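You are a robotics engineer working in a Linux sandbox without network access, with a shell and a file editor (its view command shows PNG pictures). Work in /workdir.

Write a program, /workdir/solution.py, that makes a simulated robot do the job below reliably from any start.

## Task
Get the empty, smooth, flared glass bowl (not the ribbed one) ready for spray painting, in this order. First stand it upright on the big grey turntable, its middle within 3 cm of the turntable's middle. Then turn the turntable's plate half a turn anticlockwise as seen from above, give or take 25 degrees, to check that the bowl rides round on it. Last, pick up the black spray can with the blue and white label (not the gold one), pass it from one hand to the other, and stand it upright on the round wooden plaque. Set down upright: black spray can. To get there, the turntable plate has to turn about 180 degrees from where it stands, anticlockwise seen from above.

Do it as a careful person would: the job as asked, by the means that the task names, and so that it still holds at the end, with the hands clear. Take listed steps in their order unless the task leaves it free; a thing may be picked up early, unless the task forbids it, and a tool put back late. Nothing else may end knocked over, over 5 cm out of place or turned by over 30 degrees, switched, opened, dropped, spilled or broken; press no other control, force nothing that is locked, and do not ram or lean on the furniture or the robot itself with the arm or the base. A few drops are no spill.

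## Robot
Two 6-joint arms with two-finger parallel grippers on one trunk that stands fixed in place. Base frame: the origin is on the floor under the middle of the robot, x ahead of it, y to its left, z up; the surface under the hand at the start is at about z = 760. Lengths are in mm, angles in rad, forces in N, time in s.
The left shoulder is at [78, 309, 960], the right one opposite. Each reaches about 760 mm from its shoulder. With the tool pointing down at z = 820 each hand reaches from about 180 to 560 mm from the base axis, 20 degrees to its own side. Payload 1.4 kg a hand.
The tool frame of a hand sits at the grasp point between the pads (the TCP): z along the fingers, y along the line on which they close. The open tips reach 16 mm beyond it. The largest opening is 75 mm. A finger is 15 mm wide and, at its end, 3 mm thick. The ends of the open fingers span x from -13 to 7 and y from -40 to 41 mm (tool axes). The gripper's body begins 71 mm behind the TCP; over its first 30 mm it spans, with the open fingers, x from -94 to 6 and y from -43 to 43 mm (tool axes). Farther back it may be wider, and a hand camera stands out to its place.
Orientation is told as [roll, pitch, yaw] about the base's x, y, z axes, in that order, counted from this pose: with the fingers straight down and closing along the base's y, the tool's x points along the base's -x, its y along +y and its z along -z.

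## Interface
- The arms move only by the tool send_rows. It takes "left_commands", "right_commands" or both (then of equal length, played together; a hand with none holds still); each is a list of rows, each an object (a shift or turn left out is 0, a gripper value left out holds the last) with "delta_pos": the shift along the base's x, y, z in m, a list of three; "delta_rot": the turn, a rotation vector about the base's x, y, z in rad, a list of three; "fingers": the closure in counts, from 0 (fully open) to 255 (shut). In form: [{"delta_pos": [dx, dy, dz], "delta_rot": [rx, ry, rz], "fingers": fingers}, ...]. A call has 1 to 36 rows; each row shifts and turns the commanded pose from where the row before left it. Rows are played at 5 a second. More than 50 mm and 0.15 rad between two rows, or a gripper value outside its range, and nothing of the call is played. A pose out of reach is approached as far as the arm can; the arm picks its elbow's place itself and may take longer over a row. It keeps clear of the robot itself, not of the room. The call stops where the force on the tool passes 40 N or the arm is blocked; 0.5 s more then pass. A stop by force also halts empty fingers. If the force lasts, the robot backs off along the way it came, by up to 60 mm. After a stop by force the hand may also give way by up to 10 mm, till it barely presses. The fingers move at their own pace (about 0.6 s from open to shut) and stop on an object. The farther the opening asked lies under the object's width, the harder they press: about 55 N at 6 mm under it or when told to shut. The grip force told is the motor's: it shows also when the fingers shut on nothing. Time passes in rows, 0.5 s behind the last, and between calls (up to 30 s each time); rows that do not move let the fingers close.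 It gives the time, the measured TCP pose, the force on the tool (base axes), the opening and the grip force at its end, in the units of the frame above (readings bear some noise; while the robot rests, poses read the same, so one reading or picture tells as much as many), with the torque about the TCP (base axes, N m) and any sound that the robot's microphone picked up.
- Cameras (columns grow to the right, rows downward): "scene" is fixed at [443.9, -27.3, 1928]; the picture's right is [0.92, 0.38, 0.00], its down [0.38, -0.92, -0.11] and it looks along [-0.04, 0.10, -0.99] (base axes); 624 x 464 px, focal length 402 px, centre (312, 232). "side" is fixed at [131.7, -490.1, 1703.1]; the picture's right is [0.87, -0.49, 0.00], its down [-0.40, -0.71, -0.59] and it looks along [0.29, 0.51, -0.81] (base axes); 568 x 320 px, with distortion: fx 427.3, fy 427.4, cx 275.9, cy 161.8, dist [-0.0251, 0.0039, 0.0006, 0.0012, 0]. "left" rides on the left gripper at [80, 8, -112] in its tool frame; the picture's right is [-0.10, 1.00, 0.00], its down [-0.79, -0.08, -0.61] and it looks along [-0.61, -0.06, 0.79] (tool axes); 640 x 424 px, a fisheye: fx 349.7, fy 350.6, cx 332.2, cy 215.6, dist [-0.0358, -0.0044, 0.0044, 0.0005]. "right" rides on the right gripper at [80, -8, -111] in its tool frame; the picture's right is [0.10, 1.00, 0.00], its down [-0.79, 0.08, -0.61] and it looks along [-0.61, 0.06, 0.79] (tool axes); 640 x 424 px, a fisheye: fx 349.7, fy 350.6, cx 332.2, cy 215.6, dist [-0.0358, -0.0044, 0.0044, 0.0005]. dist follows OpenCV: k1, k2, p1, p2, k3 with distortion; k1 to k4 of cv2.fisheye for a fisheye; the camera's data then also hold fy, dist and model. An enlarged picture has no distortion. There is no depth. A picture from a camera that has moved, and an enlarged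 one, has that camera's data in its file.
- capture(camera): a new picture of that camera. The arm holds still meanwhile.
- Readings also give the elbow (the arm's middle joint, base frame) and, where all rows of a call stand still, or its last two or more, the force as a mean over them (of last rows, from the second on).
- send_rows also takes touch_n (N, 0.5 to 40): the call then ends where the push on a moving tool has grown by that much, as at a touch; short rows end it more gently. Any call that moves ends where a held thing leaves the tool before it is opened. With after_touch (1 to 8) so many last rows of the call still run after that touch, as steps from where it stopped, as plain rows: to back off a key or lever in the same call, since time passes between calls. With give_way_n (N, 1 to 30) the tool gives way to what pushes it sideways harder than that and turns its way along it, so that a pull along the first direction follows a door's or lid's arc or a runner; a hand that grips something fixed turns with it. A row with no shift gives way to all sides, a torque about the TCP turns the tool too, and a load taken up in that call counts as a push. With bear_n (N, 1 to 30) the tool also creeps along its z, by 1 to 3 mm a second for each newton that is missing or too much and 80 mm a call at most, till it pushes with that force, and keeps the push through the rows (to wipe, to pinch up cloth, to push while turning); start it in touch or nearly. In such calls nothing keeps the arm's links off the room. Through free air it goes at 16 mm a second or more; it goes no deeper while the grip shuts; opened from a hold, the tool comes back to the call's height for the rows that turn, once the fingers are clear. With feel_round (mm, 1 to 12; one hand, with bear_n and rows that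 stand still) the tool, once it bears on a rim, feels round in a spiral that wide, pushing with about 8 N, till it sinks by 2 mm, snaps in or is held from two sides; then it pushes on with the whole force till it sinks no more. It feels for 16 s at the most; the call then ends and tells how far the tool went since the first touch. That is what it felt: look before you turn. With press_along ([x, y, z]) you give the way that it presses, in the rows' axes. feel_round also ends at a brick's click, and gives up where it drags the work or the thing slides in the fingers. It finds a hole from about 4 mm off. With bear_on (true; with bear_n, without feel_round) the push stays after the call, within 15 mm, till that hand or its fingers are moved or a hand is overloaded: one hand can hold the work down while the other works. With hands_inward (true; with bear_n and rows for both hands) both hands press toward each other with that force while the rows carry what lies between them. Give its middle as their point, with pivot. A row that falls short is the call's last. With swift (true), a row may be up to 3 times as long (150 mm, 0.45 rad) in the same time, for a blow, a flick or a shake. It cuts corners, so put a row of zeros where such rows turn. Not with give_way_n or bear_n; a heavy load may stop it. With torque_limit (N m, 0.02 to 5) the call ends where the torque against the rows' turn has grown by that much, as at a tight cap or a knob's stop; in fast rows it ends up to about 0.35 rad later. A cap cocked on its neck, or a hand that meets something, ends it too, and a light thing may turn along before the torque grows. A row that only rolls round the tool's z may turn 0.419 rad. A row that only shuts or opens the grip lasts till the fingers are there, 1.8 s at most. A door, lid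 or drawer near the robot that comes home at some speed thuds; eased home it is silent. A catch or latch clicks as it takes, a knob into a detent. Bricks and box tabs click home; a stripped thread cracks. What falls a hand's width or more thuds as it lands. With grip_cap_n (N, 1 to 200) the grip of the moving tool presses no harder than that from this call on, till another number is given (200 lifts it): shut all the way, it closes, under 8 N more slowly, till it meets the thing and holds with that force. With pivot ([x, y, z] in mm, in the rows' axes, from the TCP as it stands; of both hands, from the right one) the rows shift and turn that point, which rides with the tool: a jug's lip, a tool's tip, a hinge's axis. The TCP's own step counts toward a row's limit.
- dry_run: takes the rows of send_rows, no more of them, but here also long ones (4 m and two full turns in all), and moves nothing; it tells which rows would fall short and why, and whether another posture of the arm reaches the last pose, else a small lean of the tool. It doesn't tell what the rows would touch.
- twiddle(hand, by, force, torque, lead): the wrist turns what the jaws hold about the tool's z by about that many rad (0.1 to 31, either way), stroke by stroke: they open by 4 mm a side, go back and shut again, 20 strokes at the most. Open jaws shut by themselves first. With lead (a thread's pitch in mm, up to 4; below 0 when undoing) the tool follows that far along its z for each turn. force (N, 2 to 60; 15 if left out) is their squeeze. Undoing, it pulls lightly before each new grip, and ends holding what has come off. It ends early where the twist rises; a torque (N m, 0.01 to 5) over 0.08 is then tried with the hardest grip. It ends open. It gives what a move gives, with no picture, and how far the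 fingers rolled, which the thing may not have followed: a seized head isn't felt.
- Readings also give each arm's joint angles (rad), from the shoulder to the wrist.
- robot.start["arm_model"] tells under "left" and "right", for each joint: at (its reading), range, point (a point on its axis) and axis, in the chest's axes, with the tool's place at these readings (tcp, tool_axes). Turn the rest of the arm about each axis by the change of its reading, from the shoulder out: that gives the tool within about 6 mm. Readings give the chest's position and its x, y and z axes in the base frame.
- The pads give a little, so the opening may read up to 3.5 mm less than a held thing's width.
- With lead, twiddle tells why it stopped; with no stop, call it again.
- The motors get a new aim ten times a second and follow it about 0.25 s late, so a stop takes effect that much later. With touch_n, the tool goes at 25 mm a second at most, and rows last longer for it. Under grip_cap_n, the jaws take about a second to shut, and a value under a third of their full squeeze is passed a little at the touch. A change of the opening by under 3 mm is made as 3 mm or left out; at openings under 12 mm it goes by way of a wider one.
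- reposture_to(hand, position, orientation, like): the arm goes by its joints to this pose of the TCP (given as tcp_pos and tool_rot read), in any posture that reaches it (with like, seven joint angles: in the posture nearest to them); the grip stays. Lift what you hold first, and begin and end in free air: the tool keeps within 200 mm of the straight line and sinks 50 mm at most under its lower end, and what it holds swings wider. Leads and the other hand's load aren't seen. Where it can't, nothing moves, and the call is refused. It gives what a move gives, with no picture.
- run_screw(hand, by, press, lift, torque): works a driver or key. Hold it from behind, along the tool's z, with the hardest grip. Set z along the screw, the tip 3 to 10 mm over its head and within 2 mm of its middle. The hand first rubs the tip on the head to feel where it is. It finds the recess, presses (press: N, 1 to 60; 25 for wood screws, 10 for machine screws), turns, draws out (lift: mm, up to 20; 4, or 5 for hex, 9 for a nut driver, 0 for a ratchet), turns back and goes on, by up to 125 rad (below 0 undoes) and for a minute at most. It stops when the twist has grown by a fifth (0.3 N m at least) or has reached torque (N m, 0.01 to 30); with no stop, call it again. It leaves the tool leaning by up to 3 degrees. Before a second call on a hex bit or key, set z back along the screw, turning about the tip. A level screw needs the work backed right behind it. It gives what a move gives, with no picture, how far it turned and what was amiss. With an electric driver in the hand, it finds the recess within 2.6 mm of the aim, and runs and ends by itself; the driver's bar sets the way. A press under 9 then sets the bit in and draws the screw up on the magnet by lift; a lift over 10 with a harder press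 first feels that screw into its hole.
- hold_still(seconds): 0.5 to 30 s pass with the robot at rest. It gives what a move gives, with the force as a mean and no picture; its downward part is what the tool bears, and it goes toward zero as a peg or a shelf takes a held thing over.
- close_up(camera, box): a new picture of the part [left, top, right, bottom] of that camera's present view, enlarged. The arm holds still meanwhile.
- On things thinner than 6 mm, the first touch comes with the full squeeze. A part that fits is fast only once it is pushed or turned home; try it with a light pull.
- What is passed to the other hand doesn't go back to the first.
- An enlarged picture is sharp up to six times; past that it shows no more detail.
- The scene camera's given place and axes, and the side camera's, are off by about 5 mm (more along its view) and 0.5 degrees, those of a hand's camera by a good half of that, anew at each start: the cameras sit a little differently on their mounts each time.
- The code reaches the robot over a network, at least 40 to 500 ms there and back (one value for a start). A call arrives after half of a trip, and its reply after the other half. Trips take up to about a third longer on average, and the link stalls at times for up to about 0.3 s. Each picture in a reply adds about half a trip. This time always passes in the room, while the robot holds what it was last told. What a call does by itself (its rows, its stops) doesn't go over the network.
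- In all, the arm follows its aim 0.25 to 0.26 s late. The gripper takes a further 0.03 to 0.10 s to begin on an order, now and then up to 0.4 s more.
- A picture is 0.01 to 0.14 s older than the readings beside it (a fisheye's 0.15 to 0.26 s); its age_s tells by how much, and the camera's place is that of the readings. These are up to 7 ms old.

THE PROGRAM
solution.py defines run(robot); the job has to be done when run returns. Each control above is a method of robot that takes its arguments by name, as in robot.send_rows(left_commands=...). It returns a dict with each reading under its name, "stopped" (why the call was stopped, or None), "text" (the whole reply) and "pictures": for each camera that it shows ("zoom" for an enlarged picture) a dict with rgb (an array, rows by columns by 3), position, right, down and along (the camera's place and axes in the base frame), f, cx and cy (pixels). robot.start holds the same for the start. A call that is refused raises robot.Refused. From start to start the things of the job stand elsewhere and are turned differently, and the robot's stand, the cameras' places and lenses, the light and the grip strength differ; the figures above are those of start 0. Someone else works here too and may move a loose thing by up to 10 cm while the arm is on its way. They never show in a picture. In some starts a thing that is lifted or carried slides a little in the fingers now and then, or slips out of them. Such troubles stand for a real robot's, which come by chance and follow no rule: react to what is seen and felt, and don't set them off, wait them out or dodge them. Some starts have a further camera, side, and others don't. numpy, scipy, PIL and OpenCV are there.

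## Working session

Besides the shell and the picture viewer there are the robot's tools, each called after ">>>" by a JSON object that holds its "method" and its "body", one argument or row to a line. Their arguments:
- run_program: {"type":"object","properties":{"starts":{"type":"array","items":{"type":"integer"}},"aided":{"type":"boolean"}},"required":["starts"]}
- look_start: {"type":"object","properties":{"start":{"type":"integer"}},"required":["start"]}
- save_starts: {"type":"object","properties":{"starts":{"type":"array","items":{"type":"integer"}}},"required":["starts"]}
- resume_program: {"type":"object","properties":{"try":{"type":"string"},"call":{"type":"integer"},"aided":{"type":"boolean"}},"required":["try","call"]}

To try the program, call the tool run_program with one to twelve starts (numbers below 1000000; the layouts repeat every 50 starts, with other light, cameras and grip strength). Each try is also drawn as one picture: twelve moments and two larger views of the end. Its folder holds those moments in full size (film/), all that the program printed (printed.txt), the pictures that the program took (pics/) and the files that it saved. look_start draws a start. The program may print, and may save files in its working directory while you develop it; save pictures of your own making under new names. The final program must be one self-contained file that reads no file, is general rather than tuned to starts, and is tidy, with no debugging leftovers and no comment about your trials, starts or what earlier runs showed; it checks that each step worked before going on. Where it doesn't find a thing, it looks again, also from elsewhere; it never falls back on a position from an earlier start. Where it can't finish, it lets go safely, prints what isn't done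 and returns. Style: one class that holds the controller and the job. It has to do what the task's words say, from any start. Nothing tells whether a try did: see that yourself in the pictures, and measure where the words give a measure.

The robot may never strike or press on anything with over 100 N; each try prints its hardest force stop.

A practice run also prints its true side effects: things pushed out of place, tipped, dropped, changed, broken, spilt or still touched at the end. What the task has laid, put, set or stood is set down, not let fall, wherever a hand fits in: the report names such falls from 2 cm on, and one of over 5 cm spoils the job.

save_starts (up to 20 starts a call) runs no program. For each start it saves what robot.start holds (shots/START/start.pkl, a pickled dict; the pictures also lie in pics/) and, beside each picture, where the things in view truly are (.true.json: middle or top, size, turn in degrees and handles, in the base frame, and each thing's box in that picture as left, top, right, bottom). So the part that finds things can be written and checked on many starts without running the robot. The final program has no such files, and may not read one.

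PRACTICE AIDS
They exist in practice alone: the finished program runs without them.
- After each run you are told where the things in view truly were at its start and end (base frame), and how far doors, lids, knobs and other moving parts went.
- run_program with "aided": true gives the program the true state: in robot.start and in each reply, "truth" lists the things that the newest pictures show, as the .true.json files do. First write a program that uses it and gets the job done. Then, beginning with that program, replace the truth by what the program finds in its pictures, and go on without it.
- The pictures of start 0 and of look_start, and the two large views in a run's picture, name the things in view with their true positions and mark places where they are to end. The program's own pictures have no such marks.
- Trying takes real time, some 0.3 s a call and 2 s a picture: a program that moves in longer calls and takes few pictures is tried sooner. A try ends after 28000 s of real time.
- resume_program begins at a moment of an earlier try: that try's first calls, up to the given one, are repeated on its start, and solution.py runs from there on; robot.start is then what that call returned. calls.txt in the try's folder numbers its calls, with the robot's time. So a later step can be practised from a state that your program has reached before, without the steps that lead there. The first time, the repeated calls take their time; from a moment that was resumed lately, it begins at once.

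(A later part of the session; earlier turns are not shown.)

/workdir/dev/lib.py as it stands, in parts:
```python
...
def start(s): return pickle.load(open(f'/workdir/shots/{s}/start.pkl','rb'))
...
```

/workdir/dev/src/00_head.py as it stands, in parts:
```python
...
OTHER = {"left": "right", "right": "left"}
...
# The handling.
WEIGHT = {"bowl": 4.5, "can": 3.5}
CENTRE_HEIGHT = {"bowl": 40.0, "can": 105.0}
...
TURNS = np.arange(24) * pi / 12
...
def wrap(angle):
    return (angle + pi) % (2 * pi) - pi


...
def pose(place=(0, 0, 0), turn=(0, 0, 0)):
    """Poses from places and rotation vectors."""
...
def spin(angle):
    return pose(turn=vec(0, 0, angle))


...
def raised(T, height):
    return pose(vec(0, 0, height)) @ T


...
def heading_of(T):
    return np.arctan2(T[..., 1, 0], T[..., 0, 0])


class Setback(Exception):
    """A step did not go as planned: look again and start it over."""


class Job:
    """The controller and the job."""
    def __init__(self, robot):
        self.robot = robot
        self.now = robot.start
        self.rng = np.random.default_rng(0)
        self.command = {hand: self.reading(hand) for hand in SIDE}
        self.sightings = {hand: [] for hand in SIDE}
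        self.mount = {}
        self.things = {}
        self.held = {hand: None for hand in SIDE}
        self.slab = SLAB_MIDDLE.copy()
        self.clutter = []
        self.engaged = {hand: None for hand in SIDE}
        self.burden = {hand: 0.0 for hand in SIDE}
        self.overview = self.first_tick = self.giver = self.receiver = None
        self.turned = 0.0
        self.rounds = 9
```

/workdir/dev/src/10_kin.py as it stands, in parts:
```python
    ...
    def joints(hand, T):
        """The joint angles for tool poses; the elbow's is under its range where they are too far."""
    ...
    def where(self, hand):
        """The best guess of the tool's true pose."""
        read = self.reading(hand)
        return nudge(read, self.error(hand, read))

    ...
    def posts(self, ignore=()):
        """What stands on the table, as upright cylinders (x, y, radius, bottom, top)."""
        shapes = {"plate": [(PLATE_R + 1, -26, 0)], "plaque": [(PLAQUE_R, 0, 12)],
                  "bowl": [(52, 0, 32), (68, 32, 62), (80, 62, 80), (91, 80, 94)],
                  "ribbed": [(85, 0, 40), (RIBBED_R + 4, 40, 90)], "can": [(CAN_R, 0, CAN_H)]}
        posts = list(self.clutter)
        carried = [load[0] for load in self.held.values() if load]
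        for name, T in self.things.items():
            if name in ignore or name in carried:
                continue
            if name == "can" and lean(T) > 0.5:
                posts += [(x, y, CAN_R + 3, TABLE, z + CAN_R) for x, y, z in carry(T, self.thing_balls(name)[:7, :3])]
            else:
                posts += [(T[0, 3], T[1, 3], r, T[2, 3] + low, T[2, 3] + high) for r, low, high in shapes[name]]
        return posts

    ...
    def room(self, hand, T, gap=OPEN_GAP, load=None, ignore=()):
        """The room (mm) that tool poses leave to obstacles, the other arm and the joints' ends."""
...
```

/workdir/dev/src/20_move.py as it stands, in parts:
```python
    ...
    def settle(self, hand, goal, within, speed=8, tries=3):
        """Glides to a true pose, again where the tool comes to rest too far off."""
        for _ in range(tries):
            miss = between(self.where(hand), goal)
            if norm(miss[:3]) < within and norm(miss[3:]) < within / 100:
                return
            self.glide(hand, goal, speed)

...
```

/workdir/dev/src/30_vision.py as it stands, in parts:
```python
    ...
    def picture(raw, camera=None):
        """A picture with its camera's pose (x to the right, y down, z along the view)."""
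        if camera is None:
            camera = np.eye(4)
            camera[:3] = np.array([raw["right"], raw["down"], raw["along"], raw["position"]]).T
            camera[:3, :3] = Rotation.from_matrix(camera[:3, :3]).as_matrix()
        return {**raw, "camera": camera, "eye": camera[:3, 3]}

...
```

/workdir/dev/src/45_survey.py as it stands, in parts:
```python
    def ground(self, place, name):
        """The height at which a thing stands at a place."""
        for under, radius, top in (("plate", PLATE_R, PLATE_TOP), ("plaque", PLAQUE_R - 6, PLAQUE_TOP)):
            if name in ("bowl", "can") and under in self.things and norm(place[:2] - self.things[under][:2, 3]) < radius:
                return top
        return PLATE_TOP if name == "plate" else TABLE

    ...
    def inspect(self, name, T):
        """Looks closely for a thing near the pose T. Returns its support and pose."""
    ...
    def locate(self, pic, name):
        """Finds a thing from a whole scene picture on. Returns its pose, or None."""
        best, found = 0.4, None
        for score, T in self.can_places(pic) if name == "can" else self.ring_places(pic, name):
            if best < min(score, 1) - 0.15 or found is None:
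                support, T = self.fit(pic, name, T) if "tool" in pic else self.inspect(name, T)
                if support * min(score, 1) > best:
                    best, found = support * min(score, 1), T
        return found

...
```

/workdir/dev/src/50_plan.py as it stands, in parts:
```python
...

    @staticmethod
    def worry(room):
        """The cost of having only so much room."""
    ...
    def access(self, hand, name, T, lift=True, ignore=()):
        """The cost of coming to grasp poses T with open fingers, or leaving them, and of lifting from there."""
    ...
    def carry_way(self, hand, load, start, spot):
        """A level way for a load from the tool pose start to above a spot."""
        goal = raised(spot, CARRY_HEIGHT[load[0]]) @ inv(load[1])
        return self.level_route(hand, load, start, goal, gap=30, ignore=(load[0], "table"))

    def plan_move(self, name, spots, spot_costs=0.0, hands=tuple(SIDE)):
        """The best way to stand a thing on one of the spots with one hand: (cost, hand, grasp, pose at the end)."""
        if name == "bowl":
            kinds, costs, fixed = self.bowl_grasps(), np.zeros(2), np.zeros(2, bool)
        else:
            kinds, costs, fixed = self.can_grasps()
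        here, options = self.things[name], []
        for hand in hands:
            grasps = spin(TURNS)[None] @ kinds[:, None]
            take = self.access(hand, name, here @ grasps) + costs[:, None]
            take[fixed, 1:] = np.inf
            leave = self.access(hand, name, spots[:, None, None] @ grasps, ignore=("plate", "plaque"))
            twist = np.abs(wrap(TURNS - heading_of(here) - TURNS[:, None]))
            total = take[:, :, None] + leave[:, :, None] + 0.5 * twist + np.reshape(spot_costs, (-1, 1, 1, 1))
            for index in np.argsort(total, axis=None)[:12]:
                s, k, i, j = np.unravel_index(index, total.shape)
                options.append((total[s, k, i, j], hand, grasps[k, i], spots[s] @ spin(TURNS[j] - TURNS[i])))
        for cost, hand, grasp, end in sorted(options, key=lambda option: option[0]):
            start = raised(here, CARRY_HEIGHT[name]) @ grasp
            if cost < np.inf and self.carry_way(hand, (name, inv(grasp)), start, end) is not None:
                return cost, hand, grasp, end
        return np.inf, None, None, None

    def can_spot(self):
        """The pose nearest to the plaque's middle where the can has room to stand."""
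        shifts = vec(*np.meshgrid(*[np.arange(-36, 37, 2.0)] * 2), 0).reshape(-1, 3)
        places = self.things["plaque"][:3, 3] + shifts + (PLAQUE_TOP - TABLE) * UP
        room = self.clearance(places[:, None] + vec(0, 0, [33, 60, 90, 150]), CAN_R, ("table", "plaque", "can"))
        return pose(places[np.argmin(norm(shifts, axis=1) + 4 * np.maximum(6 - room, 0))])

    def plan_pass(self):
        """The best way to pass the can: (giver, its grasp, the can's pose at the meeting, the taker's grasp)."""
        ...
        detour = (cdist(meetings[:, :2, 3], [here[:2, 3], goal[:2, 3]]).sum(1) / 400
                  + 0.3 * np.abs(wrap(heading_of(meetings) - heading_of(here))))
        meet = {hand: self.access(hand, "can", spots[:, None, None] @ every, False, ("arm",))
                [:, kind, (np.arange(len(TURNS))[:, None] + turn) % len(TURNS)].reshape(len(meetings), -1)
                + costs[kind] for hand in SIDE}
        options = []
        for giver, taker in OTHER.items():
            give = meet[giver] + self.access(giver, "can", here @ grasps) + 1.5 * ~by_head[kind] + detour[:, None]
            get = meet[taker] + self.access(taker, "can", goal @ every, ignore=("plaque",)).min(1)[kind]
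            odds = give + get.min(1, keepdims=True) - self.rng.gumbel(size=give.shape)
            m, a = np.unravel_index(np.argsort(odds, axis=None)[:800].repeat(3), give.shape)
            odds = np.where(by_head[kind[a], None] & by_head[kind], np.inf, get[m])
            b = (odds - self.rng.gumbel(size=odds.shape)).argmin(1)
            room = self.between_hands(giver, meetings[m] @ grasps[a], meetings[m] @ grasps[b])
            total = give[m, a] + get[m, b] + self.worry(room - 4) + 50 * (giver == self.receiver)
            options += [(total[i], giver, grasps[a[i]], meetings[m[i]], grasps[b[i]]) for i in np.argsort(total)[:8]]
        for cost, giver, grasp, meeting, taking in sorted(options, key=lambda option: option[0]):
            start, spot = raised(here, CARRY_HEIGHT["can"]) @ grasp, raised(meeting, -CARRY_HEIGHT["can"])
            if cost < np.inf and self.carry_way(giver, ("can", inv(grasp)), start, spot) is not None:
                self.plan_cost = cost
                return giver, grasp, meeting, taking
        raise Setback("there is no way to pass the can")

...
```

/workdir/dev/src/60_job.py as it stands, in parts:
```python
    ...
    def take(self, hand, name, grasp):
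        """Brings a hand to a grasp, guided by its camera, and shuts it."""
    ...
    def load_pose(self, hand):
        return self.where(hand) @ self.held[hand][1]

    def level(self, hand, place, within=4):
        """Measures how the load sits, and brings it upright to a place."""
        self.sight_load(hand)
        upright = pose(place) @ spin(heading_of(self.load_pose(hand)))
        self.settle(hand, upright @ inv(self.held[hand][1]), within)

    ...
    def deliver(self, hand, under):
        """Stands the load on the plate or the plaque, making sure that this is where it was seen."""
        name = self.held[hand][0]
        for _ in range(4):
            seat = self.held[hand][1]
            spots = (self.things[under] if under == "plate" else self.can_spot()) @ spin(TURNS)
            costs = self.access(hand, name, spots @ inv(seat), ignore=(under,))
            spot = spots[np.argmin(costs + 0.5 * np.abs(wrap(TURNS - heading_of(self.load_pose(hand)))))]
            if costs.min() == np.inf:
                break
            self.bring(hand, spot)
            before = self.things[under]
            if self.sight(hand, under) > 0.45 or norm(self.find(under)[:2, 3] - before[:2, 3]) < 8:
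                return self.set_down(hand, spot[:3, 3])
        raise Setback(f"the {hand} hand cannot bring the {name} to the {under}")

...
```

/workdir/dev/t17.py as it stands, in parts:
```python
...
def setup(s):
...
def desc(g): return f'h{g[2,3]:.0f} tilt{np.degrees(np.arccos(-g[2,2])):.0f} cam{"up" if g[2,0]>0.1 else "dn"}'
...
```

```bash
cd /workdir; cat dev/hook.py dev/build.py dev/t17.py dev/mont.py; ls runs/010_start2 | head -80
```

```text
import pickle, traceback, builtins
np.set_printoptions(precision=1,suppress=True,linewidth=220)
NM={'plate':'turntable plate','plaque':'round wooden plaque','bowl':'flared bowl','can':'black spray paint can'}
def tw(t): return f'{t[:3]} {np.degrees(t[3:])}'
class Spy:
    def __init__(s,r): s.r=r; s.start=r.start; s.Refused=r.Refused; s.n=0; s.truth={}; s.last=None
    def __getattr__(s,k):
        f=getattr(s.r,k)
        def g(**kw):
            s.n+=1; o=f(**kw); s.last=o
            if o.get('pictures') and o.get('truth'): s.fresh={t['name']:t for t in o['truth']}; s.truth.update(s.fresh)
            return o
        return g
class Dev(Job):
    def __init__(s,r):
        super().__init__(Spy(r)); s.out=open('log.txt','w'); s.last_align=None; globals()['print']=s.say; s.dump=[]
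    def say(s,*a): s.log('SAY',*a); builtins.print(str(a[0])[:150],*a[1:])
    def log(s,*a): builtins.print(f'#{s.robot.n} t{s.now["time_s"]:.0f}',*a,file=s.out,flush=True)
    def tr(s,name,T):
        t=s.robot.truth.get(NM.get(name))
        if not t: return ''
        h={'bowl':47,'can':113.5,'plaque':6,'plate':-4}[name]
        return f'| vs true {carry(T,[(0,0,h)])[0]-t["centre"]} tilt {np.degrees(lean(T)):.1f}/{t.get("tilt")} z{t.get("foot_top_z",[0])[0]}'+(f' dyaw {np.degrees(wrap(heading_of(T)-radians(t["yaw"]))):.0f}' if name=='can' else '')
    def send(s,hand,targets,fingers=None,**kw):
        before=s.reading(hand); r=None; aim=getattr(s,'aim',None); s.aim=None
        try: super().send(hand,targets,fingers)
        except Setback as e: r=str(e); raise
        finally:
            o=s.now; q=s.joints(hand,s.reading(hand)); lead=s.joints(hand,targets[-1])-q; k=s.sag(hand,q,1.0)/FRICTION
            if len(targets)>1 or r or norm(between(before,s.reading(hand))[:3])>1.5:
                s.log(f'  {hand[0]} {len(targets)}r',f'f{fingers}' if fingers is not None else '','at',s.reading(hand)[:3,3].round(),'miss '+tw(between(aim,s.reading(hand))) if aim is not None else 'moved '+tw(between(before,s.reading(hand))),f'B{s.burden[hand]:.1f}/{(lead/FRICTION)@k/(k@k):.1f}','F',np.array(o[hand+'_force']).round(),'w',o[hand+'_grip_width'],r or '',{k:v for k,v in o.items() if not k.startswith(('left_','right_','chest','left joints','right joints')) and k not in('time_s','text','pictures','stopped','truth')} or '')
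    def drive(s,hand,targets,burden=None):
        s.aim=targets[-1]; super().drive(hand,targets,burden)
    def align(s,pic,outline,pivot,spread,seeds=1500):
        r=super().align(pic,outline,pivot,spread,seeds); s.aligns=getattr(s,'aligns',[])[-3:]+[(pic,outline,pivot,r)]; return r
    def draw(s,tag,k):
        im=None
        for pic,outline,pivot,(t,_,found) in s.aligns[-k:]:
            if im is None:
                im=(255*(pic['rgb']/255.)**0.8).astype(np.uint8); im[pic['hidden']]//=2
                for u,v in s.drawn(pic,outline,pivot,np.zeros((1,6)))[0][0]:
                    if abs(u)+abs(v)<4000: cv2.circle(im,(int(u),int(v)),1,(0,90,255),-1)
            for (u,v),f in zip(s.drawn(pic,outline,pivot,t[None])[0][0],found):
                if abs(u)+abs(v)<4000: cv2.circle(im,(int(u),int(v)),1,(0,200,0) if f>0.5 else (255,0,0),-1)
        cv2.putText(im,f'{s.robot.n} {tag}',(5,18),0,0.6,(255,0,255),2); cv2.imwrite(f'v{s.robot.n:03d}.jpg',im[:,:,::-1])
    def hand_picture(s,hand):
        pic=super().hand_picture(hand)
        s.dump.append((s.robot.n,hand,{k:v for k,v in s.now.items() if k not in('pictures','text')},{k:v for k,v in pic.items() if k not in('rgb','edges','hidden')},dict(s.things),dict(s.held),dict(s.mount),{h:list(v) for h,v in s.sightings.items()},dict(s.robot.truth)))
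        return pic
    def sight(s,hand,focus=None,**kw):
        T=s.where(hand); r=super().sight(hand,focus,**kw)
        s.log(f'SIGHT {hand} {focus} sup {r:.2f} change',tw(between(T,s.where(hand))),'err',tw(s.error(hand,s.reading(hand))),s.tr(focus,s.things[focus]) if focus else ''); s.draw(f'{hand} {focus} {r:.2f}',2 if focus else 1); return r
    def sight_load(s,hand,**kw):
        n,a=s.held[hand]; r=super().sight_load(hand,**kw); T=s.where(hand)
        s.log(f'LOAD {hand} {n} sup {r:.2f} change',tw(between(T@a,T@s.held[hand][1])),s.tr(n,T@s.held[hand][1])); s.draw(f'{hand} load {r:.2f}',2); return r
    def inspect(s,name,T):
        r=super().inspect(name,T); s.log(f'INSPECT {name} sup {r[0]:.2f} at',r[1][:3,3],s.tr(name,r[1])); return r
    def steps_left(s):
        r=super().steps_left(); s.log(f'TURN {np.degrees(s.turned):.1f} true',s.robot.truth.get('turntable plate',{}).get('now'),'left',len(r)); return r
def traced(name):
    def f(s,*a,**k):
        s.log(name.upper(),*[x if isinstance(x,str) else (f'{x[:3,3]}z{x[:3,2]*10}' if getattr(x,'shape',0)==(4,4) else '') for x in a]); return getattr(Job,name)(s,*a,**k)
    setattr(Dev,name,f)
for n in 'take lift bring set_down let_go survey place_bowl turn_plate move_can deliver calibrate'.split():
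    if hasattr(Job,n): traced(n)
def run(robot):
    j=Dev(robot)
    try: j.run()
    except Exception: j.log(traceback.format_exc()); builtins.print(traceback.format_exc()[-300:])
    pickle.dump(j.dump,open('dump.pkl','wb'))
"""python3 dev/build.py [hook.py]  -> solution.py"""
import sys,glob
src=''.join(open(f).read() for f in sorted(glob.glob('/workdir/dev/src/*.py')))
for f in sys.argv[1:]: src+='\n\n'+open(f).read()
open('/workdir/solution.py','w').write(src)
compile(src,'solution.py','exec'); print(len(src.splitlines()),'lines')
import sys,glob,pickle,numpy as np,time
exec(''.join(open(f).read() for f in sorted(glob.glob('/workdir/dev/src/[0-5]*.py'))))
import lib
np.set_printoptions(precision=0,suppress=True,linewidth=200)
class R: pass
def setup(s):
    r=R(); r.start=dict(lib.start(s)); T=lib.truth(s)
    for h in SIDE:
        P=Job.chain(h,[1.25*SIDE[h],-0.35,1.65,1.25,0,0])[0]
        r.start[h+'_tcp_pos']=P[:3,3]; r.start[h+'_tool_rot']=Rotation.from_matrix((P@FINGERS_DOWN)[:3,:3]).as_euler('xyz')
    j=Job(r); tt=np.array(T['turntable']['top']); a=radians(T['turntable']['yaw']+90)
    at=lambda n:pose([*T[n]['centre'][:2],760])
    j.things={'plate':pose(tt),'plaque':at('round wooden plaque'),'bowl':at('flared bowl'),'can':at('black spray paint can')@spin(radians(T['black spray paint can']['yaw'])),'ribbed':pose(tt+spin(a)[:3,:3]@[10,544,-26])}
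    return j
def desc(g): return f'h{g[2,3]:.0f} tilt{np.degrees(np.arccos(-g[2,2])):.0f} cam{"up" if g[2,0]>0.1 else "dn"}'
if __name__=='__main__':
  for s in map(int,sys.argv[1:]) if len(sys.argv)>1 else range(40):
    j=setup(s); t0=time.time(); out=f'{s:2d} '
    c,h,g,e=j.plan_move('bowl',j.things['plate'][None]); out+=f'bowl {c:.1f} {h} {time.time()-t0:.1f}s'
    j.things['bowl']=j.things['plate'].copy(); t0=time.time()
    try:
        h,W=j.plan_stroke(pi); out+=f' | turn {h} {j.plan_cost:.1f} n{len(W)} tilt{np.degrees(np.arccos(-W[0,2,2])):.0f} {time.time()-t0:.1f}s'
    except Setback as e: out+=' | '+str(e)
    t0=time.time()
    try:
        h,a,m,b=j.plan_pass(); out+=f' | can {h} {j.plan_cost:.1f} {desc(a)} -> {desc(b)} at {m[:2,3]} {time.time()-t0:.1f}s'
    except Setback as e: out+=' | '+str(e)
    print(out,flush=True)
import sys, cv2, numpy as np
out=sys.argv[1]; cols=int(sys.argv[2]); sc=float(sys.argv[3]); fs=sys.argv[4:]
ims=[]
for f in fs:
    im=cv2.imread(f)
    if im is None: continue
    im=cv2.resize(im,None,fx=sc,fy=sc,interpolation=cv2.INTER_AREA if sc<1 else cv2.INTER_CUBIC)
    cv2.putText(im,f[-34:],(3,14),0,0.45,(0,0,255),1)
    ims.append(im)
h=max(i.shape[0] for i in ims); w=max(i.shape[1] for i in ims)
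rows=(len(ims)+cols-1)//cols
M=np.zeros((rows*h,cols*w,3),np.uint8)
for k,i in enumerate(ims):
    M[k//cols*h:k//cols*h+i.shape[0],k%cols*w:k%cols*w+i.shape[1]]=i
cv2.imwrite(out,M)
calls.txt
dump.pkl
film
film.png
log.txt
pics
printed.txt
solution.py
v013.jpg
v016.jpg
v020.jpg
v023.jpg
v028.jpg
v031.jpg
v036.jpg
v043.jpg
v047.jpg
v049.jpg
v068.jpg
v086.jpg
v103.jpg
v107.jpg
v110.jpg
v116.jpg
v119.jpg
v124.jpg
v128.jpg
v131.jpg
v143.jpg
v147.jpg
v150.jpg
v168.jpg
v172.jpg
v175.jpg
v181.jpg
v184.jpg
v188.jpg
```

```bash
cd /workdir; sed -n '/#100 t239 MOVE_CAN/,/#157/p' runs/010_start2/log.txt | cut -c1-220; cd runs/010_start2; python3 ../../dev/mont.py ../../tmp/b.png 3 0.8 v110.jpg v116.jpg v119.jpg v124.jpg v128.jpg v131.jpg v143.jpg v147.jpg v184.jpg
```

```text
#100 t239 MOVE_CAN
#100 t239 TAKE left can [  2.3   0.  217.1]z[-6.4  0.  -7.7]
#101 t252   l 25r  at [ 390.  256. 1020.] miss [-0.9  1.2 -0.4] [0.2 0.3 0.4] B0.0/1.2 F [-2.  1.  0.] w 75.0  
#103 t254 SIGHT left can sup 0.82 change [-1.5  4.8  0.8] [-0.7 -1.2  0.1] err [-6.4  2.7  3.7] [-2.6 -1.1  1.2] | vs true [-2.5  0.5  0.5] tilt 0.0/0 z760.0 dyaw -0
#104 t255   l 1r  at [ 392.  248. 1018.] miss [-0.5 -1.4 -0.8] [-0.1 -0.1 -0.2] B0.0/-0.1 F [-4.  0. -3.] w 75.0  
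#105 t258   l 8r  at [ 402.  237. 1003.] miss [ 1.6 -0.   2.1] [-0.2 -0.2 -0.2] B0.0/-0.1 F [-1.  0.  2.] w 75.0  
#107 t259 SIGHT left can sup 0.86 change [-0.1 -0.6 -0.3] [-0.2 -0.2  0. ] err [-6.5  2.2  3.6] [-2.9 -1.2  1. ] | vs true [-2.5  0.5  0.5] tilt 0.0/0 z760.0 dyaw -0
#108 t263   l 10r  at [413. 218. 972.] miss [-0.8  0.5 -0.8] [0.1 0.  0. ] B0.0/-0.1 F [-1.  2.  2.] w 75.0  
#110 t264 SIGHT left can sup 0.83 change [ 0.7 -0.8 -0.2] [ 0.   0.1 -0. ] err [-5.7  1.7  3.6] [-2.8 -1.1  0.9] | vs true [-2.5  0.5  0.5] tilt 0.0/0 z760.0 dyaw -0
#111 t267   l 5r f255 at [413. 218. 972.] moved [ 0.2 -0.6 -0.7] [0.1 0.1 0.2] B0.0/-0.0 F [-2.  1.  1.] w 37.7  
#111 t267 LIFT left
#112 t269   l 5r  at [413. 217. 972.] miss [ 0.3 -0.4  0.4] [ 0.  -0.   0.1] B3.5/3.4 F [3. 2. 1.] w 37.7  
#113 t272   l 10r  at [409. 219. 996.] miss [-3.9  1.5 -6.1] [0.3 1.2 0.2] B3.5/5.3 F [-2.  1. -6.] w 37.7  
#114 t273   l 2r  at [ 413.  218. 1002.] miss [-0.4 -0.3  0.6] [ 0.5  0.1 -0.2] B3.5/6.8 F [ 1.  0. -4.] w 37.7  
#116 t275 LOAD left can sup 0.91 change [-0.2  0.6  0.3] [ 0.1 -0.1  0.1] | vs true [-2.7  1.3  1.3] tilt 0.5/1 z789.0 dyaw -0
#116 t275 BRING left [290. -40. 760.]z[ 0.  0. 10.]
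#117 t282   l 25r  at [292. -37. 995.] miss [-2.3  6.1 -7.2] [1.6 1.2 0.2] B3.5/7.2 F [-2.  4. -6.] w 37.7  
#119 t283 LOAD left can sup 0.81 change [ 0.2 -0.6  0. ] [-0.3 -0.  -3.3] | vs true [-0.4  1.6  6.4] tilt 2.2/2 z775.0 dyaw -4
#120 t285   l 2r  at [295. -42. 998.] miss [ 0.3 -1.4 -3.6] [ 0.3  0.3 -0. ] B3.5/6.6 F [ 1.  0. -6.] w 37.7  
#120 t285 TAKE right can [  6.8  -1.8 125. ]z[ 9.1 -2.4 -3.4]
#121 t287   r 5r f0 at [ 139. -547. 1114.] moved [-0.7 -0.2  0.2] [ 0.  -0.  -0.1] B0.0/-0.1 F [ 2. -0.  0.] w 75.0  
#122 t294   r 27r  at [304. -99. 936.] miss [ 0.3 -2.3 -0.6] [-0.3  0.3  0.1] B0.0/0.2 F [ 1. -1.  1.] w 75.0  
#124 t295 SIGHT right can sup 0.78 change [ 7.6 -4.6  3.5] [ 0.6 -0.1 -0.6] err [ 3.8  2.3 -1.4] [-2.   2.4  0. ] | vs true [-0.2  2.1  5.9] tilt 0.4/1 z780.0 dyaw -4
#125 t297   r 2r  at [297. -92. 931.] miss [ 0.5 -0.  -2.5] [0.1 0.1 0. ] B0.0/-0.2 F [ 4. -2. -2.] w 75.0  
#126 t300   r 8r  at [292. -70. 928.] miss [ 0.9 -0.8  1.3] [-0.   0.1  0. ] B0.0/-0.2 F [ 3. -3. -1.] w 75.0  
#128 t301 SIGHT right can sup 0.65 change [ 0.   0.7 -0.6] [-0.2  0.3  0.1] err [ 4.6  2.9 -3.8] [-2.4  2.5 -0.4] | vs true [0.8 2.1 5.9] tilt 0.4/1 z780.0 dyaw -4
#129 t304   r 10r  at [284. -39. 921.] miss [ 0.5 -1.   3.5] [ 0.4 -0.1  0.2] B0.0/-0.1 F [ 0. -1.  2.] w 75.0  
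#131 t306 SIGHT right can sup 0.48 change [-0.5 -0.7  2.1] [0.6 1.7 0.2] err [ 4.9  2.8 -3.5] [-1.9  4.1 -0.6] | vs true [0.8 2.1 5.9] tilt 0.4/1 z780.0 dyaw -4
#132 t308   r 2r  at [282. -38. 913.] miss [-1.1 -0.7 -2.1] [-0.2  0.5 -0.1] B0.0/0.1 F [ 1. -1.  1.] w 75.0  
#133 t309   r 1r  at [284. -37. 915.] miss [ 0.6 -0.3 -0.4] [-0.  -0.3  0.1] B0.0/0.8 F [-1.  1. -3.] w 75.0  
#134 t311   r 5r f255 at [283. -37. 915.] moved [-0.9  0.3  0. ] [-0.1  0.   0.2] B0.0/1.0 F [ 2. -1. -0.] w 65.3  
#135 t313   l 5r  at [295. -42. 999.] miss [-0.2  0.1 -0.2] [ 0.  -0.  -0.1] B1.8/4.5 F [ 3. -2. -2.] w 37.7  
#136 t315   r 5r  at [284. -37. 916.] miss [0.6 0.1 0.8] [ 0.2 -0.1 -0.1] B3.5/4.5 F [ 3. -1. -4.] w 65.3  
#137 t317   l 5r  at [295. -42. 999.] miss [0.4 0.4 0.1] [0. 0. 0.] B0.0/2.8 F [ 2. -3.  2.] w 37.7  
#138 t319   l 5r f0 at [ 295.  -43. 1000.] moved [-0.2 -0.9  1.1] [-0.2 -0.1 -0.1] B0.0/2.6 F [ 1. -0. -1.] w 74.7  
#139 t321   l 5r  at [ 295.  -43. 1000.] miss [ 0.  -0.1  0.2] [0. 0. 0.] B0.0/2.5 F [-0. -0. -2.] w 74.7  
#140 t324   l 12r  at [ 278.  -13. 1049.] miss [ 1.5 -2.9  1.8] [-1.  -0.5  0.1] B0.0/-0.5 F [ 0. -0. -4.] w 74.7  
#141 t331   l 28r  at [ 140.  533. 1108.] miss [ 1.2 -0.7  1.5] [ 0.   0.1 -0.2] B0.0/0.3 F [ 1.  1. -2.] w 74.7  
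#143 t332 LOAD right can sup 0.60 change [ 0.7 -4.3  0. ] [-1.5 -0.1  0.5] | vs true [1.  0.2 6.6] tilt 1.4/1 z779.0 dyaw -4
#144 t334   r 1r  at [285. -34. 915.] miss [ 1.9  0.7 -3.2] [-1.   0.1 -0.4] B3.5/6.6 F [-1. -1. -1.] w 65.3  
#144 t334 DELIVER right plaque
#144 t334 BRING right [393.   70.8 772. ]z[ 0.  0. 10.]
#144 t334 SAY Setback: there is no clear way for the right arm.
#145 t341   r 5r  at [284. -34. 915.] miss [-0.2  0.1  0. ] [0. 0. 0.] B3.5/6.6 F [ 0. -1. -2.] w 65.3  
#147 t342 LOAD right can sup 0.58 change [-1.5 -1.9  0.4] [-0.6  0.6  3.4] | vs true [-0.  -0.4  6.7] tilt 1.7/1 z780.0 dyaw -1
#147 t342 BRING right [290. -60. 760.]z[ 0.  0. 10.]
#148 t344   r 2r  at [285. -52. 916.] miss [ 0.1 -0.8 -1.9] [-0.2  0.3 -0.1] B3.5/5.9 F [ 1. -0. -5.] w 65.3  
#148 t344 SET_DOWN right 
#150 t345 LOAD right can sup 0.65 change [-3.7 -2.  -0.5] [-0.7  1.1 -2. ] | vs true [ 0.1 -2.5  6. ] tilt 3.4/1 z781.0 dyaw -3
#151 t348   r 8r  at [288. -55. 899.] miss [ 2.6 -1.1 -2.3] [-1.2  0.1 -1. ] B3.5/7.6 F [ 2. -2. -0.] w 65.3  
#152 t350   r 1r  at [286. -55. 900.] miss [ 0.8 -0.7 -0.7] [ 0.  -0.7 -0. ] B3.5/7.5 F [-4.  1. -1.] w 65.3  
#153 t352   r 9r  at [285. -55. 896.] miss [-0.6 -0.1  6.7] [1.3 0.3 0.6] B3.5/5.3 F [-2. -1.  1.] w 65.3  
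#153 t352 LET_GO right
#154 t354   r 5r  at [286. -55. 895.] miss [ 0.5  0.  -0.6] [0.2 0.6 0.1] B-0.5/0.7 F [-1.  2.  1.] w 65.3  
#155 t356   r 5r f0 at [287. -55. 895.] moved [0.8 0.4 0.3] [-0.1 -0.7 -0.1] B-0.5/0.8 F [0. 0. 1.] w 75.0  
#156 t358   r 5r  at [286. -55. 895.] miss [-0.1 -0.1 -0.1] [ 0.1 -0.4  0.3] B0.0/1.3 F [-1.  1.  1.] w 75.0  
#157 t362   r 12r  at [ 297. -112.  908.] miss [ 0.7 -0.5 -2. ] [-0.4 -0.5  0.1] B0.0/0.2 F [-3.  2.  2.] w 75.0  
```

View /workdir/tmp/b.png

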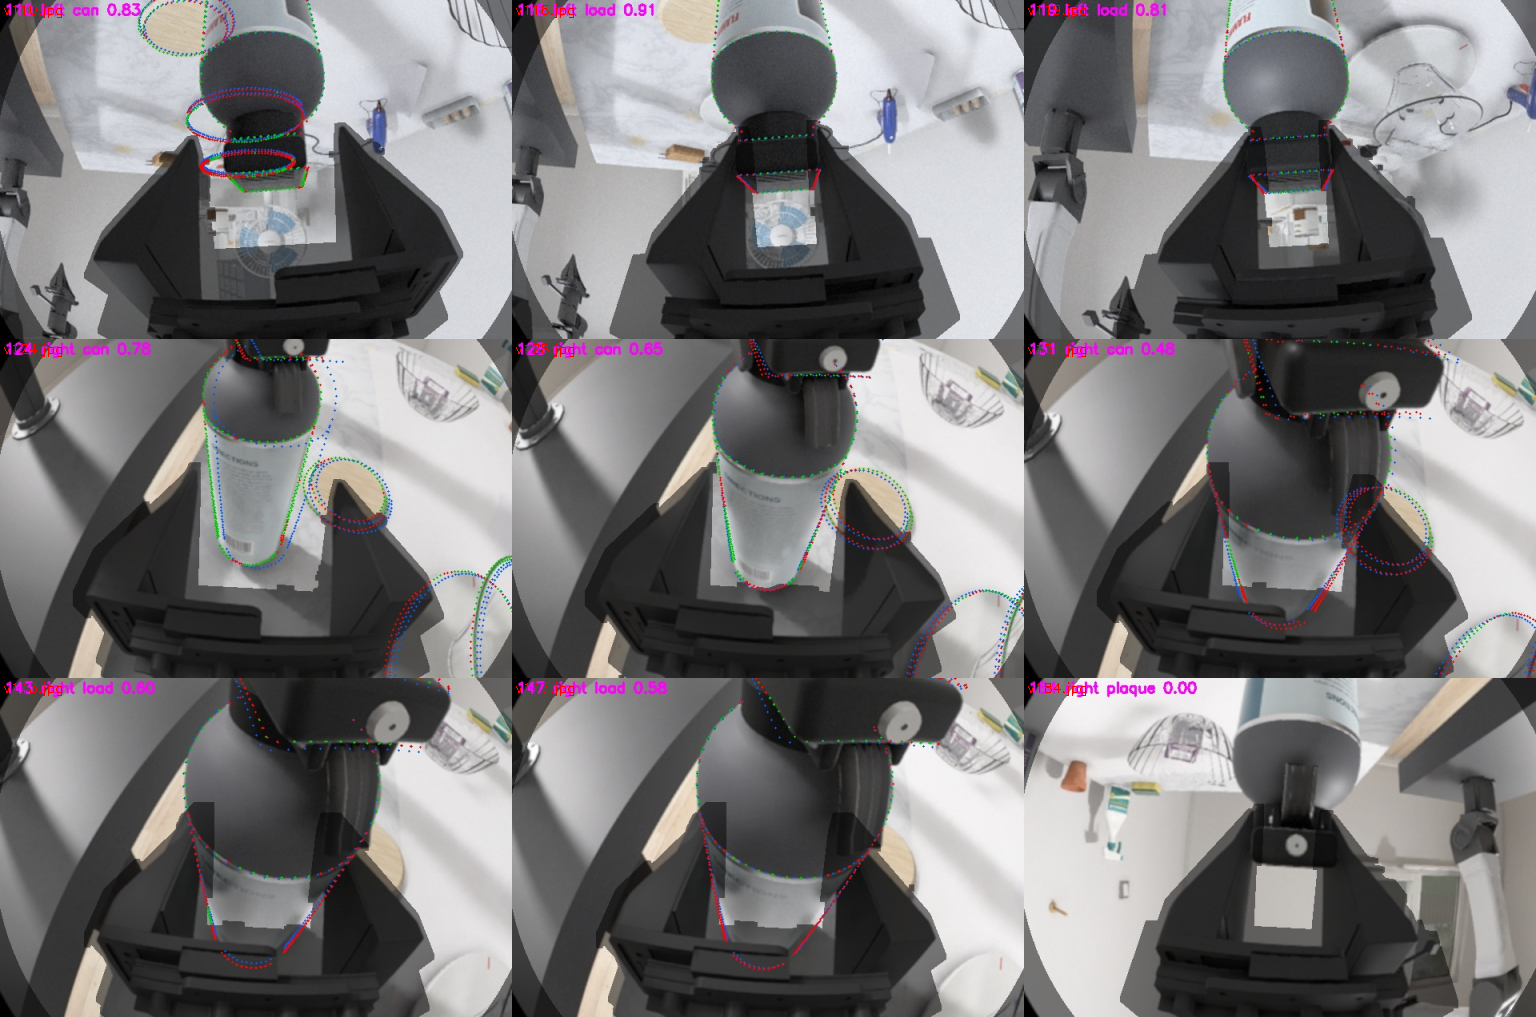

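View /workdir/runs/010_start2/film.png

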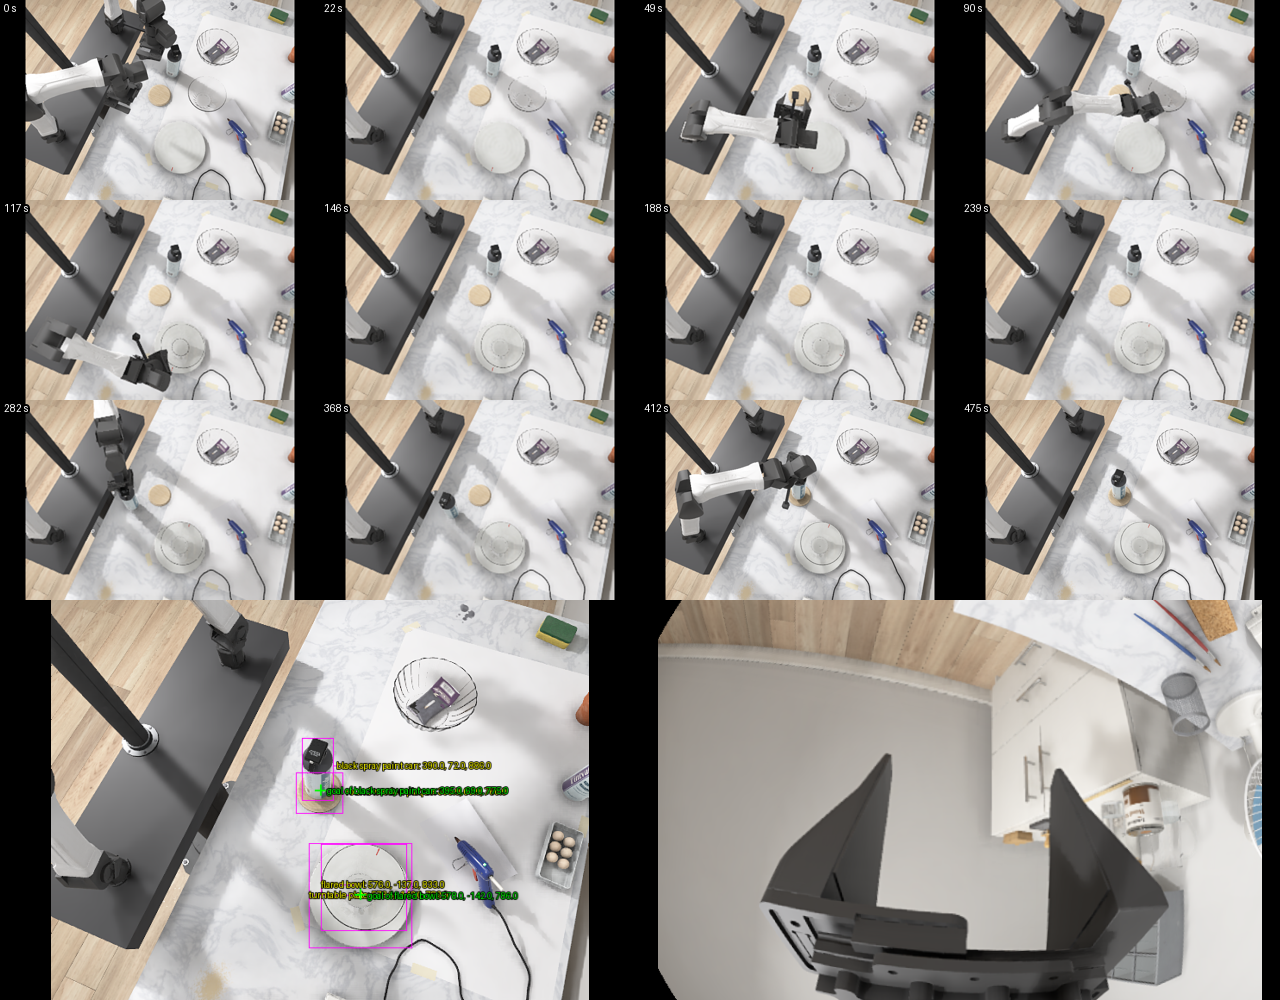

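```bash
cd /workdir/dev; cat > replay.py <<'EOF'
import sys,glob,pickle,numpy as np,time
exec(''.join(open(f).read() for f in sorted(glob.glob('/workdir/dev/src/*.py'))))
np.set_printoptions(precision=1,suppress=True,linewidth=200)
class R: pass
def state(run,n):
    D=pickle.load(open(f'/workdir/runs/{run}/dump.pkl','rb'))
    d=[d for d in D if d[0]<=n][-1]
    _,hand,now,pic,things,held,mount,sightings,truth=d
    r=R(); r.start=now; j=Job(r); j.things=dict(things); j.held=dict(held); j.mount=mount; j.sightings=sightings
    return j,hand,pic,truth
EOF
cat > t20.py <<'EOF'
from replay import *
j,hand,pic,truth=state('010_start2',143)
seat=j.held[hand][1]; spots=j.can_spot()@spin(TURNS)
costs=j.access(hand,'can',spots@inv(seat),ignore=('plaque',)); print(costs)
print(np.degrees(heading_of(j.load_pose(hand))), np.degrees(j.joints(hand,j.where(hand))))
for i in np.flatnonzero(costs<np.inf):
    t0=time.time(); w=j.carry_way(hand,j.held[hand],j.where(hand),spots[i]); G=raised(spots[i],30)@inv(seat)
    print(i*15,costs[i],w is not None,time.time()-t0,np.degrees(j.joints(hand,G)),j.room(hand,np.array([j.where(hand),G]),30,j.held[hand],('can','table')))
EOF
python3 t20.py
```

```text
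[1.7 inf inf inf inf inf inf inf inf inf inf inf inf inf inf inf inf inf inf inf inf inf inf inf]
116.89165024191647 [ 20.4  21.5 138.9  -2.1  68.3 112.7]
0 1.6648432281269567 False 5.176590204238892 [  67.1   45.4   90.4   23.3  -68.3 -112.7] [25.4 18. ]
```

```bash
cd /workdir/dev; python3 - <<'EOF'
import re
def sub(f,a,b):
    s=open(f).read(); assert s.count(a)==1,(f,a,s.count(a)); open(f,'w').write(s.replace(a,b))
sub('src/00_head.py','"can": 3.5}','"can": 5.5}')
sub('src/00_head.py','self.rounds = 9','self.rounds = 12')
sub('src/00_head.py','''        self.clutter = []
''','')
sub('src/10_kin.py','posts = list(self.clutter)','posts = []')
sub('src/00_head.py','''class Setback(''','''def upright(place, T):
    """The pose at a place that is level and heads like T."""
    return pose(place) @ spin(heading_of(T))


class Setback(''')
sub('src/50_plan.py','''    @staticmethod
    def bowl_grasps():''','''    def strain(self, hand, A, B):
        """The cost of the wrist's change between two tool poses."""
        return ((self.joints(hand, A) - self.joints(hand, B))[..., 3:] ** 2).sum(-1) / 5

    @staticmethod
    def bowl_grasps():''')
sub('src/50_plan.py','''            total = take[:, :, None] + leave[:, :, None] + 0.5 * twist + np.reshape(spot_costs, (-1, 1, 1, 1))
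''','''            strain = self.strain(hand, (here @ grasps)[:, :, None], (spots[:, None, None] @ grasps)[:, :, None])
            total = take[:, :, None] + leave[:, :, None] + 0.4 * twist + strain + np.reshape(spot_costs, (-1, 1, 1, 1))
''')
sub('src/50_plan.py','''            get = meet[taker] + self.access(taker, "can", goal @ every, ignore=("plaque",)).min(1)[kind]
''','''            get, ends = meet[taker].copy(), self.access(taker, "can", goal @ every, ignore=("plaque",))
            m, a = np.nonzero(give < np.inf)
            give[m, a] += self.strain(giver, here @ grasps[a], meetings[m] @ grasps[a])
            for k in range(len(kinds)):
                m, b = np.nonzero((get < np.inf) & (kind == k))
                onward = self.strain(taker, (meetings[m] @ grasps[b])[:, None], goal @ every[k]) + ends[k]
                get[m, b] += onward.min(1)
''')
sub('src/50_plan.py','''            if cost < np.inf and self.carry_way(giver, ("can", inv(grasp)), start, spot) is not None:
                self.plan_cost = cost
''','''            if (cost < np.inf and self.carry_way(giver, ("can", inv(grasp)), start, spot) is not None
                    and self.landing(OTHER[giver], ("can", inv(taking)), meeting @ taking, goal) is not None):
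                self.plan_cost = cost
''')
sub('src/50_plan.py','''    def plan_move(self''','''    def landing(self, hand, load, start, place):
        """The spot, turned as suits best, on which a load can be stood at a place from the tool pose start, or None."""
        spots = place @ spin(TURNS)
        costs = (self.access(hand, load[0], spots @ inv(load[1]), ignore=("plate", "plaque"))
                 + self.strain(hand, start, spots @ inv(load[1]))
                 + 0.4 * np.abs(wrap(heading_of(spots) - heading_of(start @ load[1]))))
        for i in np.argsort(costs)[:3]:
            if costs[i] < np.inf and self.carry_way(hand, load, start, spots[i]) is not None:
                return spots[i]
        return None

    def plan_move(self''')
sub('src/60_job.py','''            seat = self.held[hand][1]
            spots = (self.things[under] if under == "plate" else self.can_spot()) @ spin(TURNS)
            costs = self.access(hand, name, spots @ inv(seat), ignore=(under,))
            spot = spots[np.argmin(costs + 0.5 * np.abs(wrap(TURNS - heading_of(self.load_pose(hand)))))]
            if costs.min() == np.inf:
                break
''','''            place = self.things[under] if under == "plate" else self.can_spot()
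            spot = self.landing(hand, self.held[hand], self.where(hand), place)
            if spot is None:
                break
''')
sub('src/60_job.py','''        upright = pose(place) @ spin(heading_of(self.load_pose(hand)))
        self.settle(hand, upright @ inv(self.held[hand][1]), within)''','''        self.settle(hand, upright(place, self.load_pose(hand)) @ inv(self.held[hand][1]), within)''')
sub('src/45_survey.py','''        best, found = 0.4, None
''','''        if name in self.things and "tool" not in pic:
            x, y, _ = place = self.things[name][:3, 3]
            support, T = self.inspect(name, upright((x, y, self.ground(place, name)), self.things[name]))
            if support > 0.5:
                return T
        best, found = 0.4, None
''')
EOF
cat > t17b.py <<'EOF'
from t17 import *
import cv2
for s in map(int,sys.argv[1:]):
    j=setup(s); j.overview=j.picture(j.robot.start['pictures']['scene']); j.overview['rgb']=np.full_like(j.overview['rgb'],200)
    t0=time.time(); c,h,g,e=j.plan_move('bowl',j.things['plate'][None]); out=f'{s} bowl {c:.1f} {h} {time.time()-t0:.1f}s'
    j.things['bowl']=j.things['plate'].copy(); t0=time.time()
    try:
        h,a,m,b=j.plan_pass(); out+=f' | can {h} {j.plan_cost:.1f} {desc(a)} -> {desc(b)} at {m[:2,3]} {time.time()-t0:.1f}s'
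    except Setback as e: out+=' | '+str(e)
    print(out,flush=True)
EOF
(python3 t17b.py $(seq 0 2 39) > ../tmp/a.txt 2>&1 & python3 t17b.py $(seq 1 2 39) > ../tmp/b.txt 2>&1; wait); sort -n ../tmp/a.txt ../tmp/b.txt
```

```text
0 bowl 0.6 right 0.2s | can left 3.2 h218 tilt30 camdn -> h125 tilt70 camup at [350. -40.] 1.8s
1 bowl 0.5 right 0.2s | can left 4.4 h217 tilt40 camdn -> h125 tilt70 camup at [ 350. -100.] 1.8s
2 bowl 0.2 right 0.2s | can left 4.1 h216 tilt70 camdn -> h125 tilt90 camdn at [470. 200.] 1.4s
3 bowl 0.2 right 0.1s | can left 2.5 h217 tilt40 camdn -> h125 tilt70 camup at [290. -40.] 1.5s
4 bowl 0.3 right 0.2s | can right 2.9 h218 tilt30 camdn -> h125 tilt90 camdn at [ 290. -160.] 1.5s
5 bowl 0.6 right 0.2s | can left 5.9 h217 tilt40 camdn -> h125 tilt80 camdn at [290.  80.] 1.6s
6 bowl inf None 0.0s | can right 2.6 h216 tilt60 camdn -> h125 tilt70 camup at [350. 140.] 1.5s
7 bowl 0.2 right 0.1s | can left 3.1 h217 tilt40 camdn -> h125 tilt70 camup at [290.  80.] 1.5s
8 bowl 0.2 right 0.1s | can right 5.1 h216 tilt70 camdn -> h125 tilt90 camdn at [ 350. -100.] 1.4s
9 bowl 0.2 right 0.1s | can left 5.1 h216 tilt60 camdn -> h145 tilt70 camup at [290.  80.] 1.4s
10 bowl 1.4 right 0.1s | can right 3.1 h216 tilt60 camdn -> h125 tilt70 camup at [350.  20.] 1.6s
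11 bowl 0.2 right 0.2s | can right 2.9 h217 tilt50 camdn -> h125 tilt70 camup at [290.  20.] 1.5s
12 bowl 0.7 right 0.4s | can right 2.9 h216 tilt60 camdn -> h125 tilt70 camup at [470. -40.] 2.0s
13 bowl 1.1 right 0.2s | can left 5.8 h217 tilt50 camdn -> h125 tilt90 camdn at [290. 200.] 1.6s
14 bowl 0.2 right 0.2s | can right 2.9 h217 tilt40 camdn -> h125 tilt70 camup at [290.  80.] 1.4s
15 bowl 0.2 right 0.3s | can left 3.5 h217 tilt50 camdn -> h125 tilt70 camup at [290.  80.] 1.4s
16 bowl 4.6 right 0.1s | can left 3.2 h217 tilt40 camdn -> h125 tilt70 camup at [290.  20.] 1.8s
17 bowl 0.1 right 0.1s | can left 3.1 h218 tilt30 camdn -> h145 tilt70 camup at [350.  80.] 1.4s
18 bowl 0.2 right 0.1s | can left 2.6 h217 tilt40 camdn -> h125 tilt70 camup at [350.  80.] 1.5s
19 bowl 0.2 right 0.1s | can left 3.9 h216 tilt60 camdn -> h125 tilt70 camup at [290.  20.] 1.6s
20 bowl 0.1 right 0.2s | can left 3.3 h217 tilt40 camdn -> h125 tilt70 camup at [350. -40.] 1.5s
21 bowl 0.6 right 0.1s | can left 5.6 h217 tilt50 camdn -> h125 tilt80 camdn at [410. 200.] 1.4s
22 bowl 0.1 right 0.2s | can left 4.3 h217 tilt40 camdn -> h125 tilt90 camdn at [350. 260.] 1.5s
23 bowl 0.3 right 0.1s | can left 3.0 h218 tilt30 camdn -> h125 tilt70 camup at [350.  80.] 1.3s
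24 bowl 0.5 right 0.2s | can right 3.2 h216 tilt70 camdn -> h125 tilt70 camup at [290. 200.] 1.5s
25 bowl inf None 0.0s | can left 3.8 h216 tilt60 camdn -> h125 tilt70 camup at [ 290. -100.] 1.3s
26 bowl 0.7 right 0.1s | can right 2.6 h217 tilt50 camdn -> h125 tilt70 camup at [290. 140.] 1.6s
27 bowl 0.2 right 0.1s | can left 4.7 h217 tilt40 camdn -> h145 tilt90 camdn at [290. 140.] 1.7s
28 bowl 1.0 right 0.1s | can left 3.5 h217 tilt40 camdn -> h125 tilt70 camup at [290.  20.] 1.5s
29 bowl 0.2 right 0.1s | can right 2.6 h216 tilt60 camdn -> h125 tilt70 camup at [290. 200.] 1.4s
30 bowl 0.2 right 0.3s | can left 5.1 h217 tilt40 camdn -> h125 tilt80 camdn at [290.  80.] 1.6s
31 bowl 0.1 right 0.1s | can left 4.7 h125 tilt70 camup -> h216 tilt60 camdn at [350. 140.] 1.5s
32 bowl 0.2 right 0.2s | can left 2.8 h218 tilt30 camdn -> h125 tilt70 camup at [290. -40.] 1.3s
33 bowl 0.9 left 0.1s | can right 4.1 h216 tilt60 camdn -> h125 tilt70 camup at [290. 200.] 1.5s
34 bowl 0.2 right 0.1s | can left 3.4 h217 tilt50 camdn -> h125 tilt70 camup at [350.  80.] 1.5s
35 bowl inf None 0.0s | can left 4.1 h217 tilt50 camdn -> h125 tilt90 camdn at [350.  80.] 1.7s
36 bowl 0.3 right 0.2s | can left 5.8 h217 tilt40 camdn -> h125 tilt90 camdn at [470. 200.] 1.5s
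37 bowl 0.9 left 0.1s | can right 4.4 h217 tilt40 camdn -> h125 tilt90 camdn at [350. -40.] 1.6s
38 bowl 0.2 right 0.2s | can left 8.6 h145 tilt90 camdn -> h218 tilt30 camdn at [ 290. -220.] 1.6s
39 bowl 0.7 right 0.1s | can left 6.0 h216 tilt60 camdn -> h145 tilt70 camup at [290.  80.] 1.6s
```

```bash
cd /workdir; python3 dev/build.py dev/hook.py
```

```text
1403 lines
```

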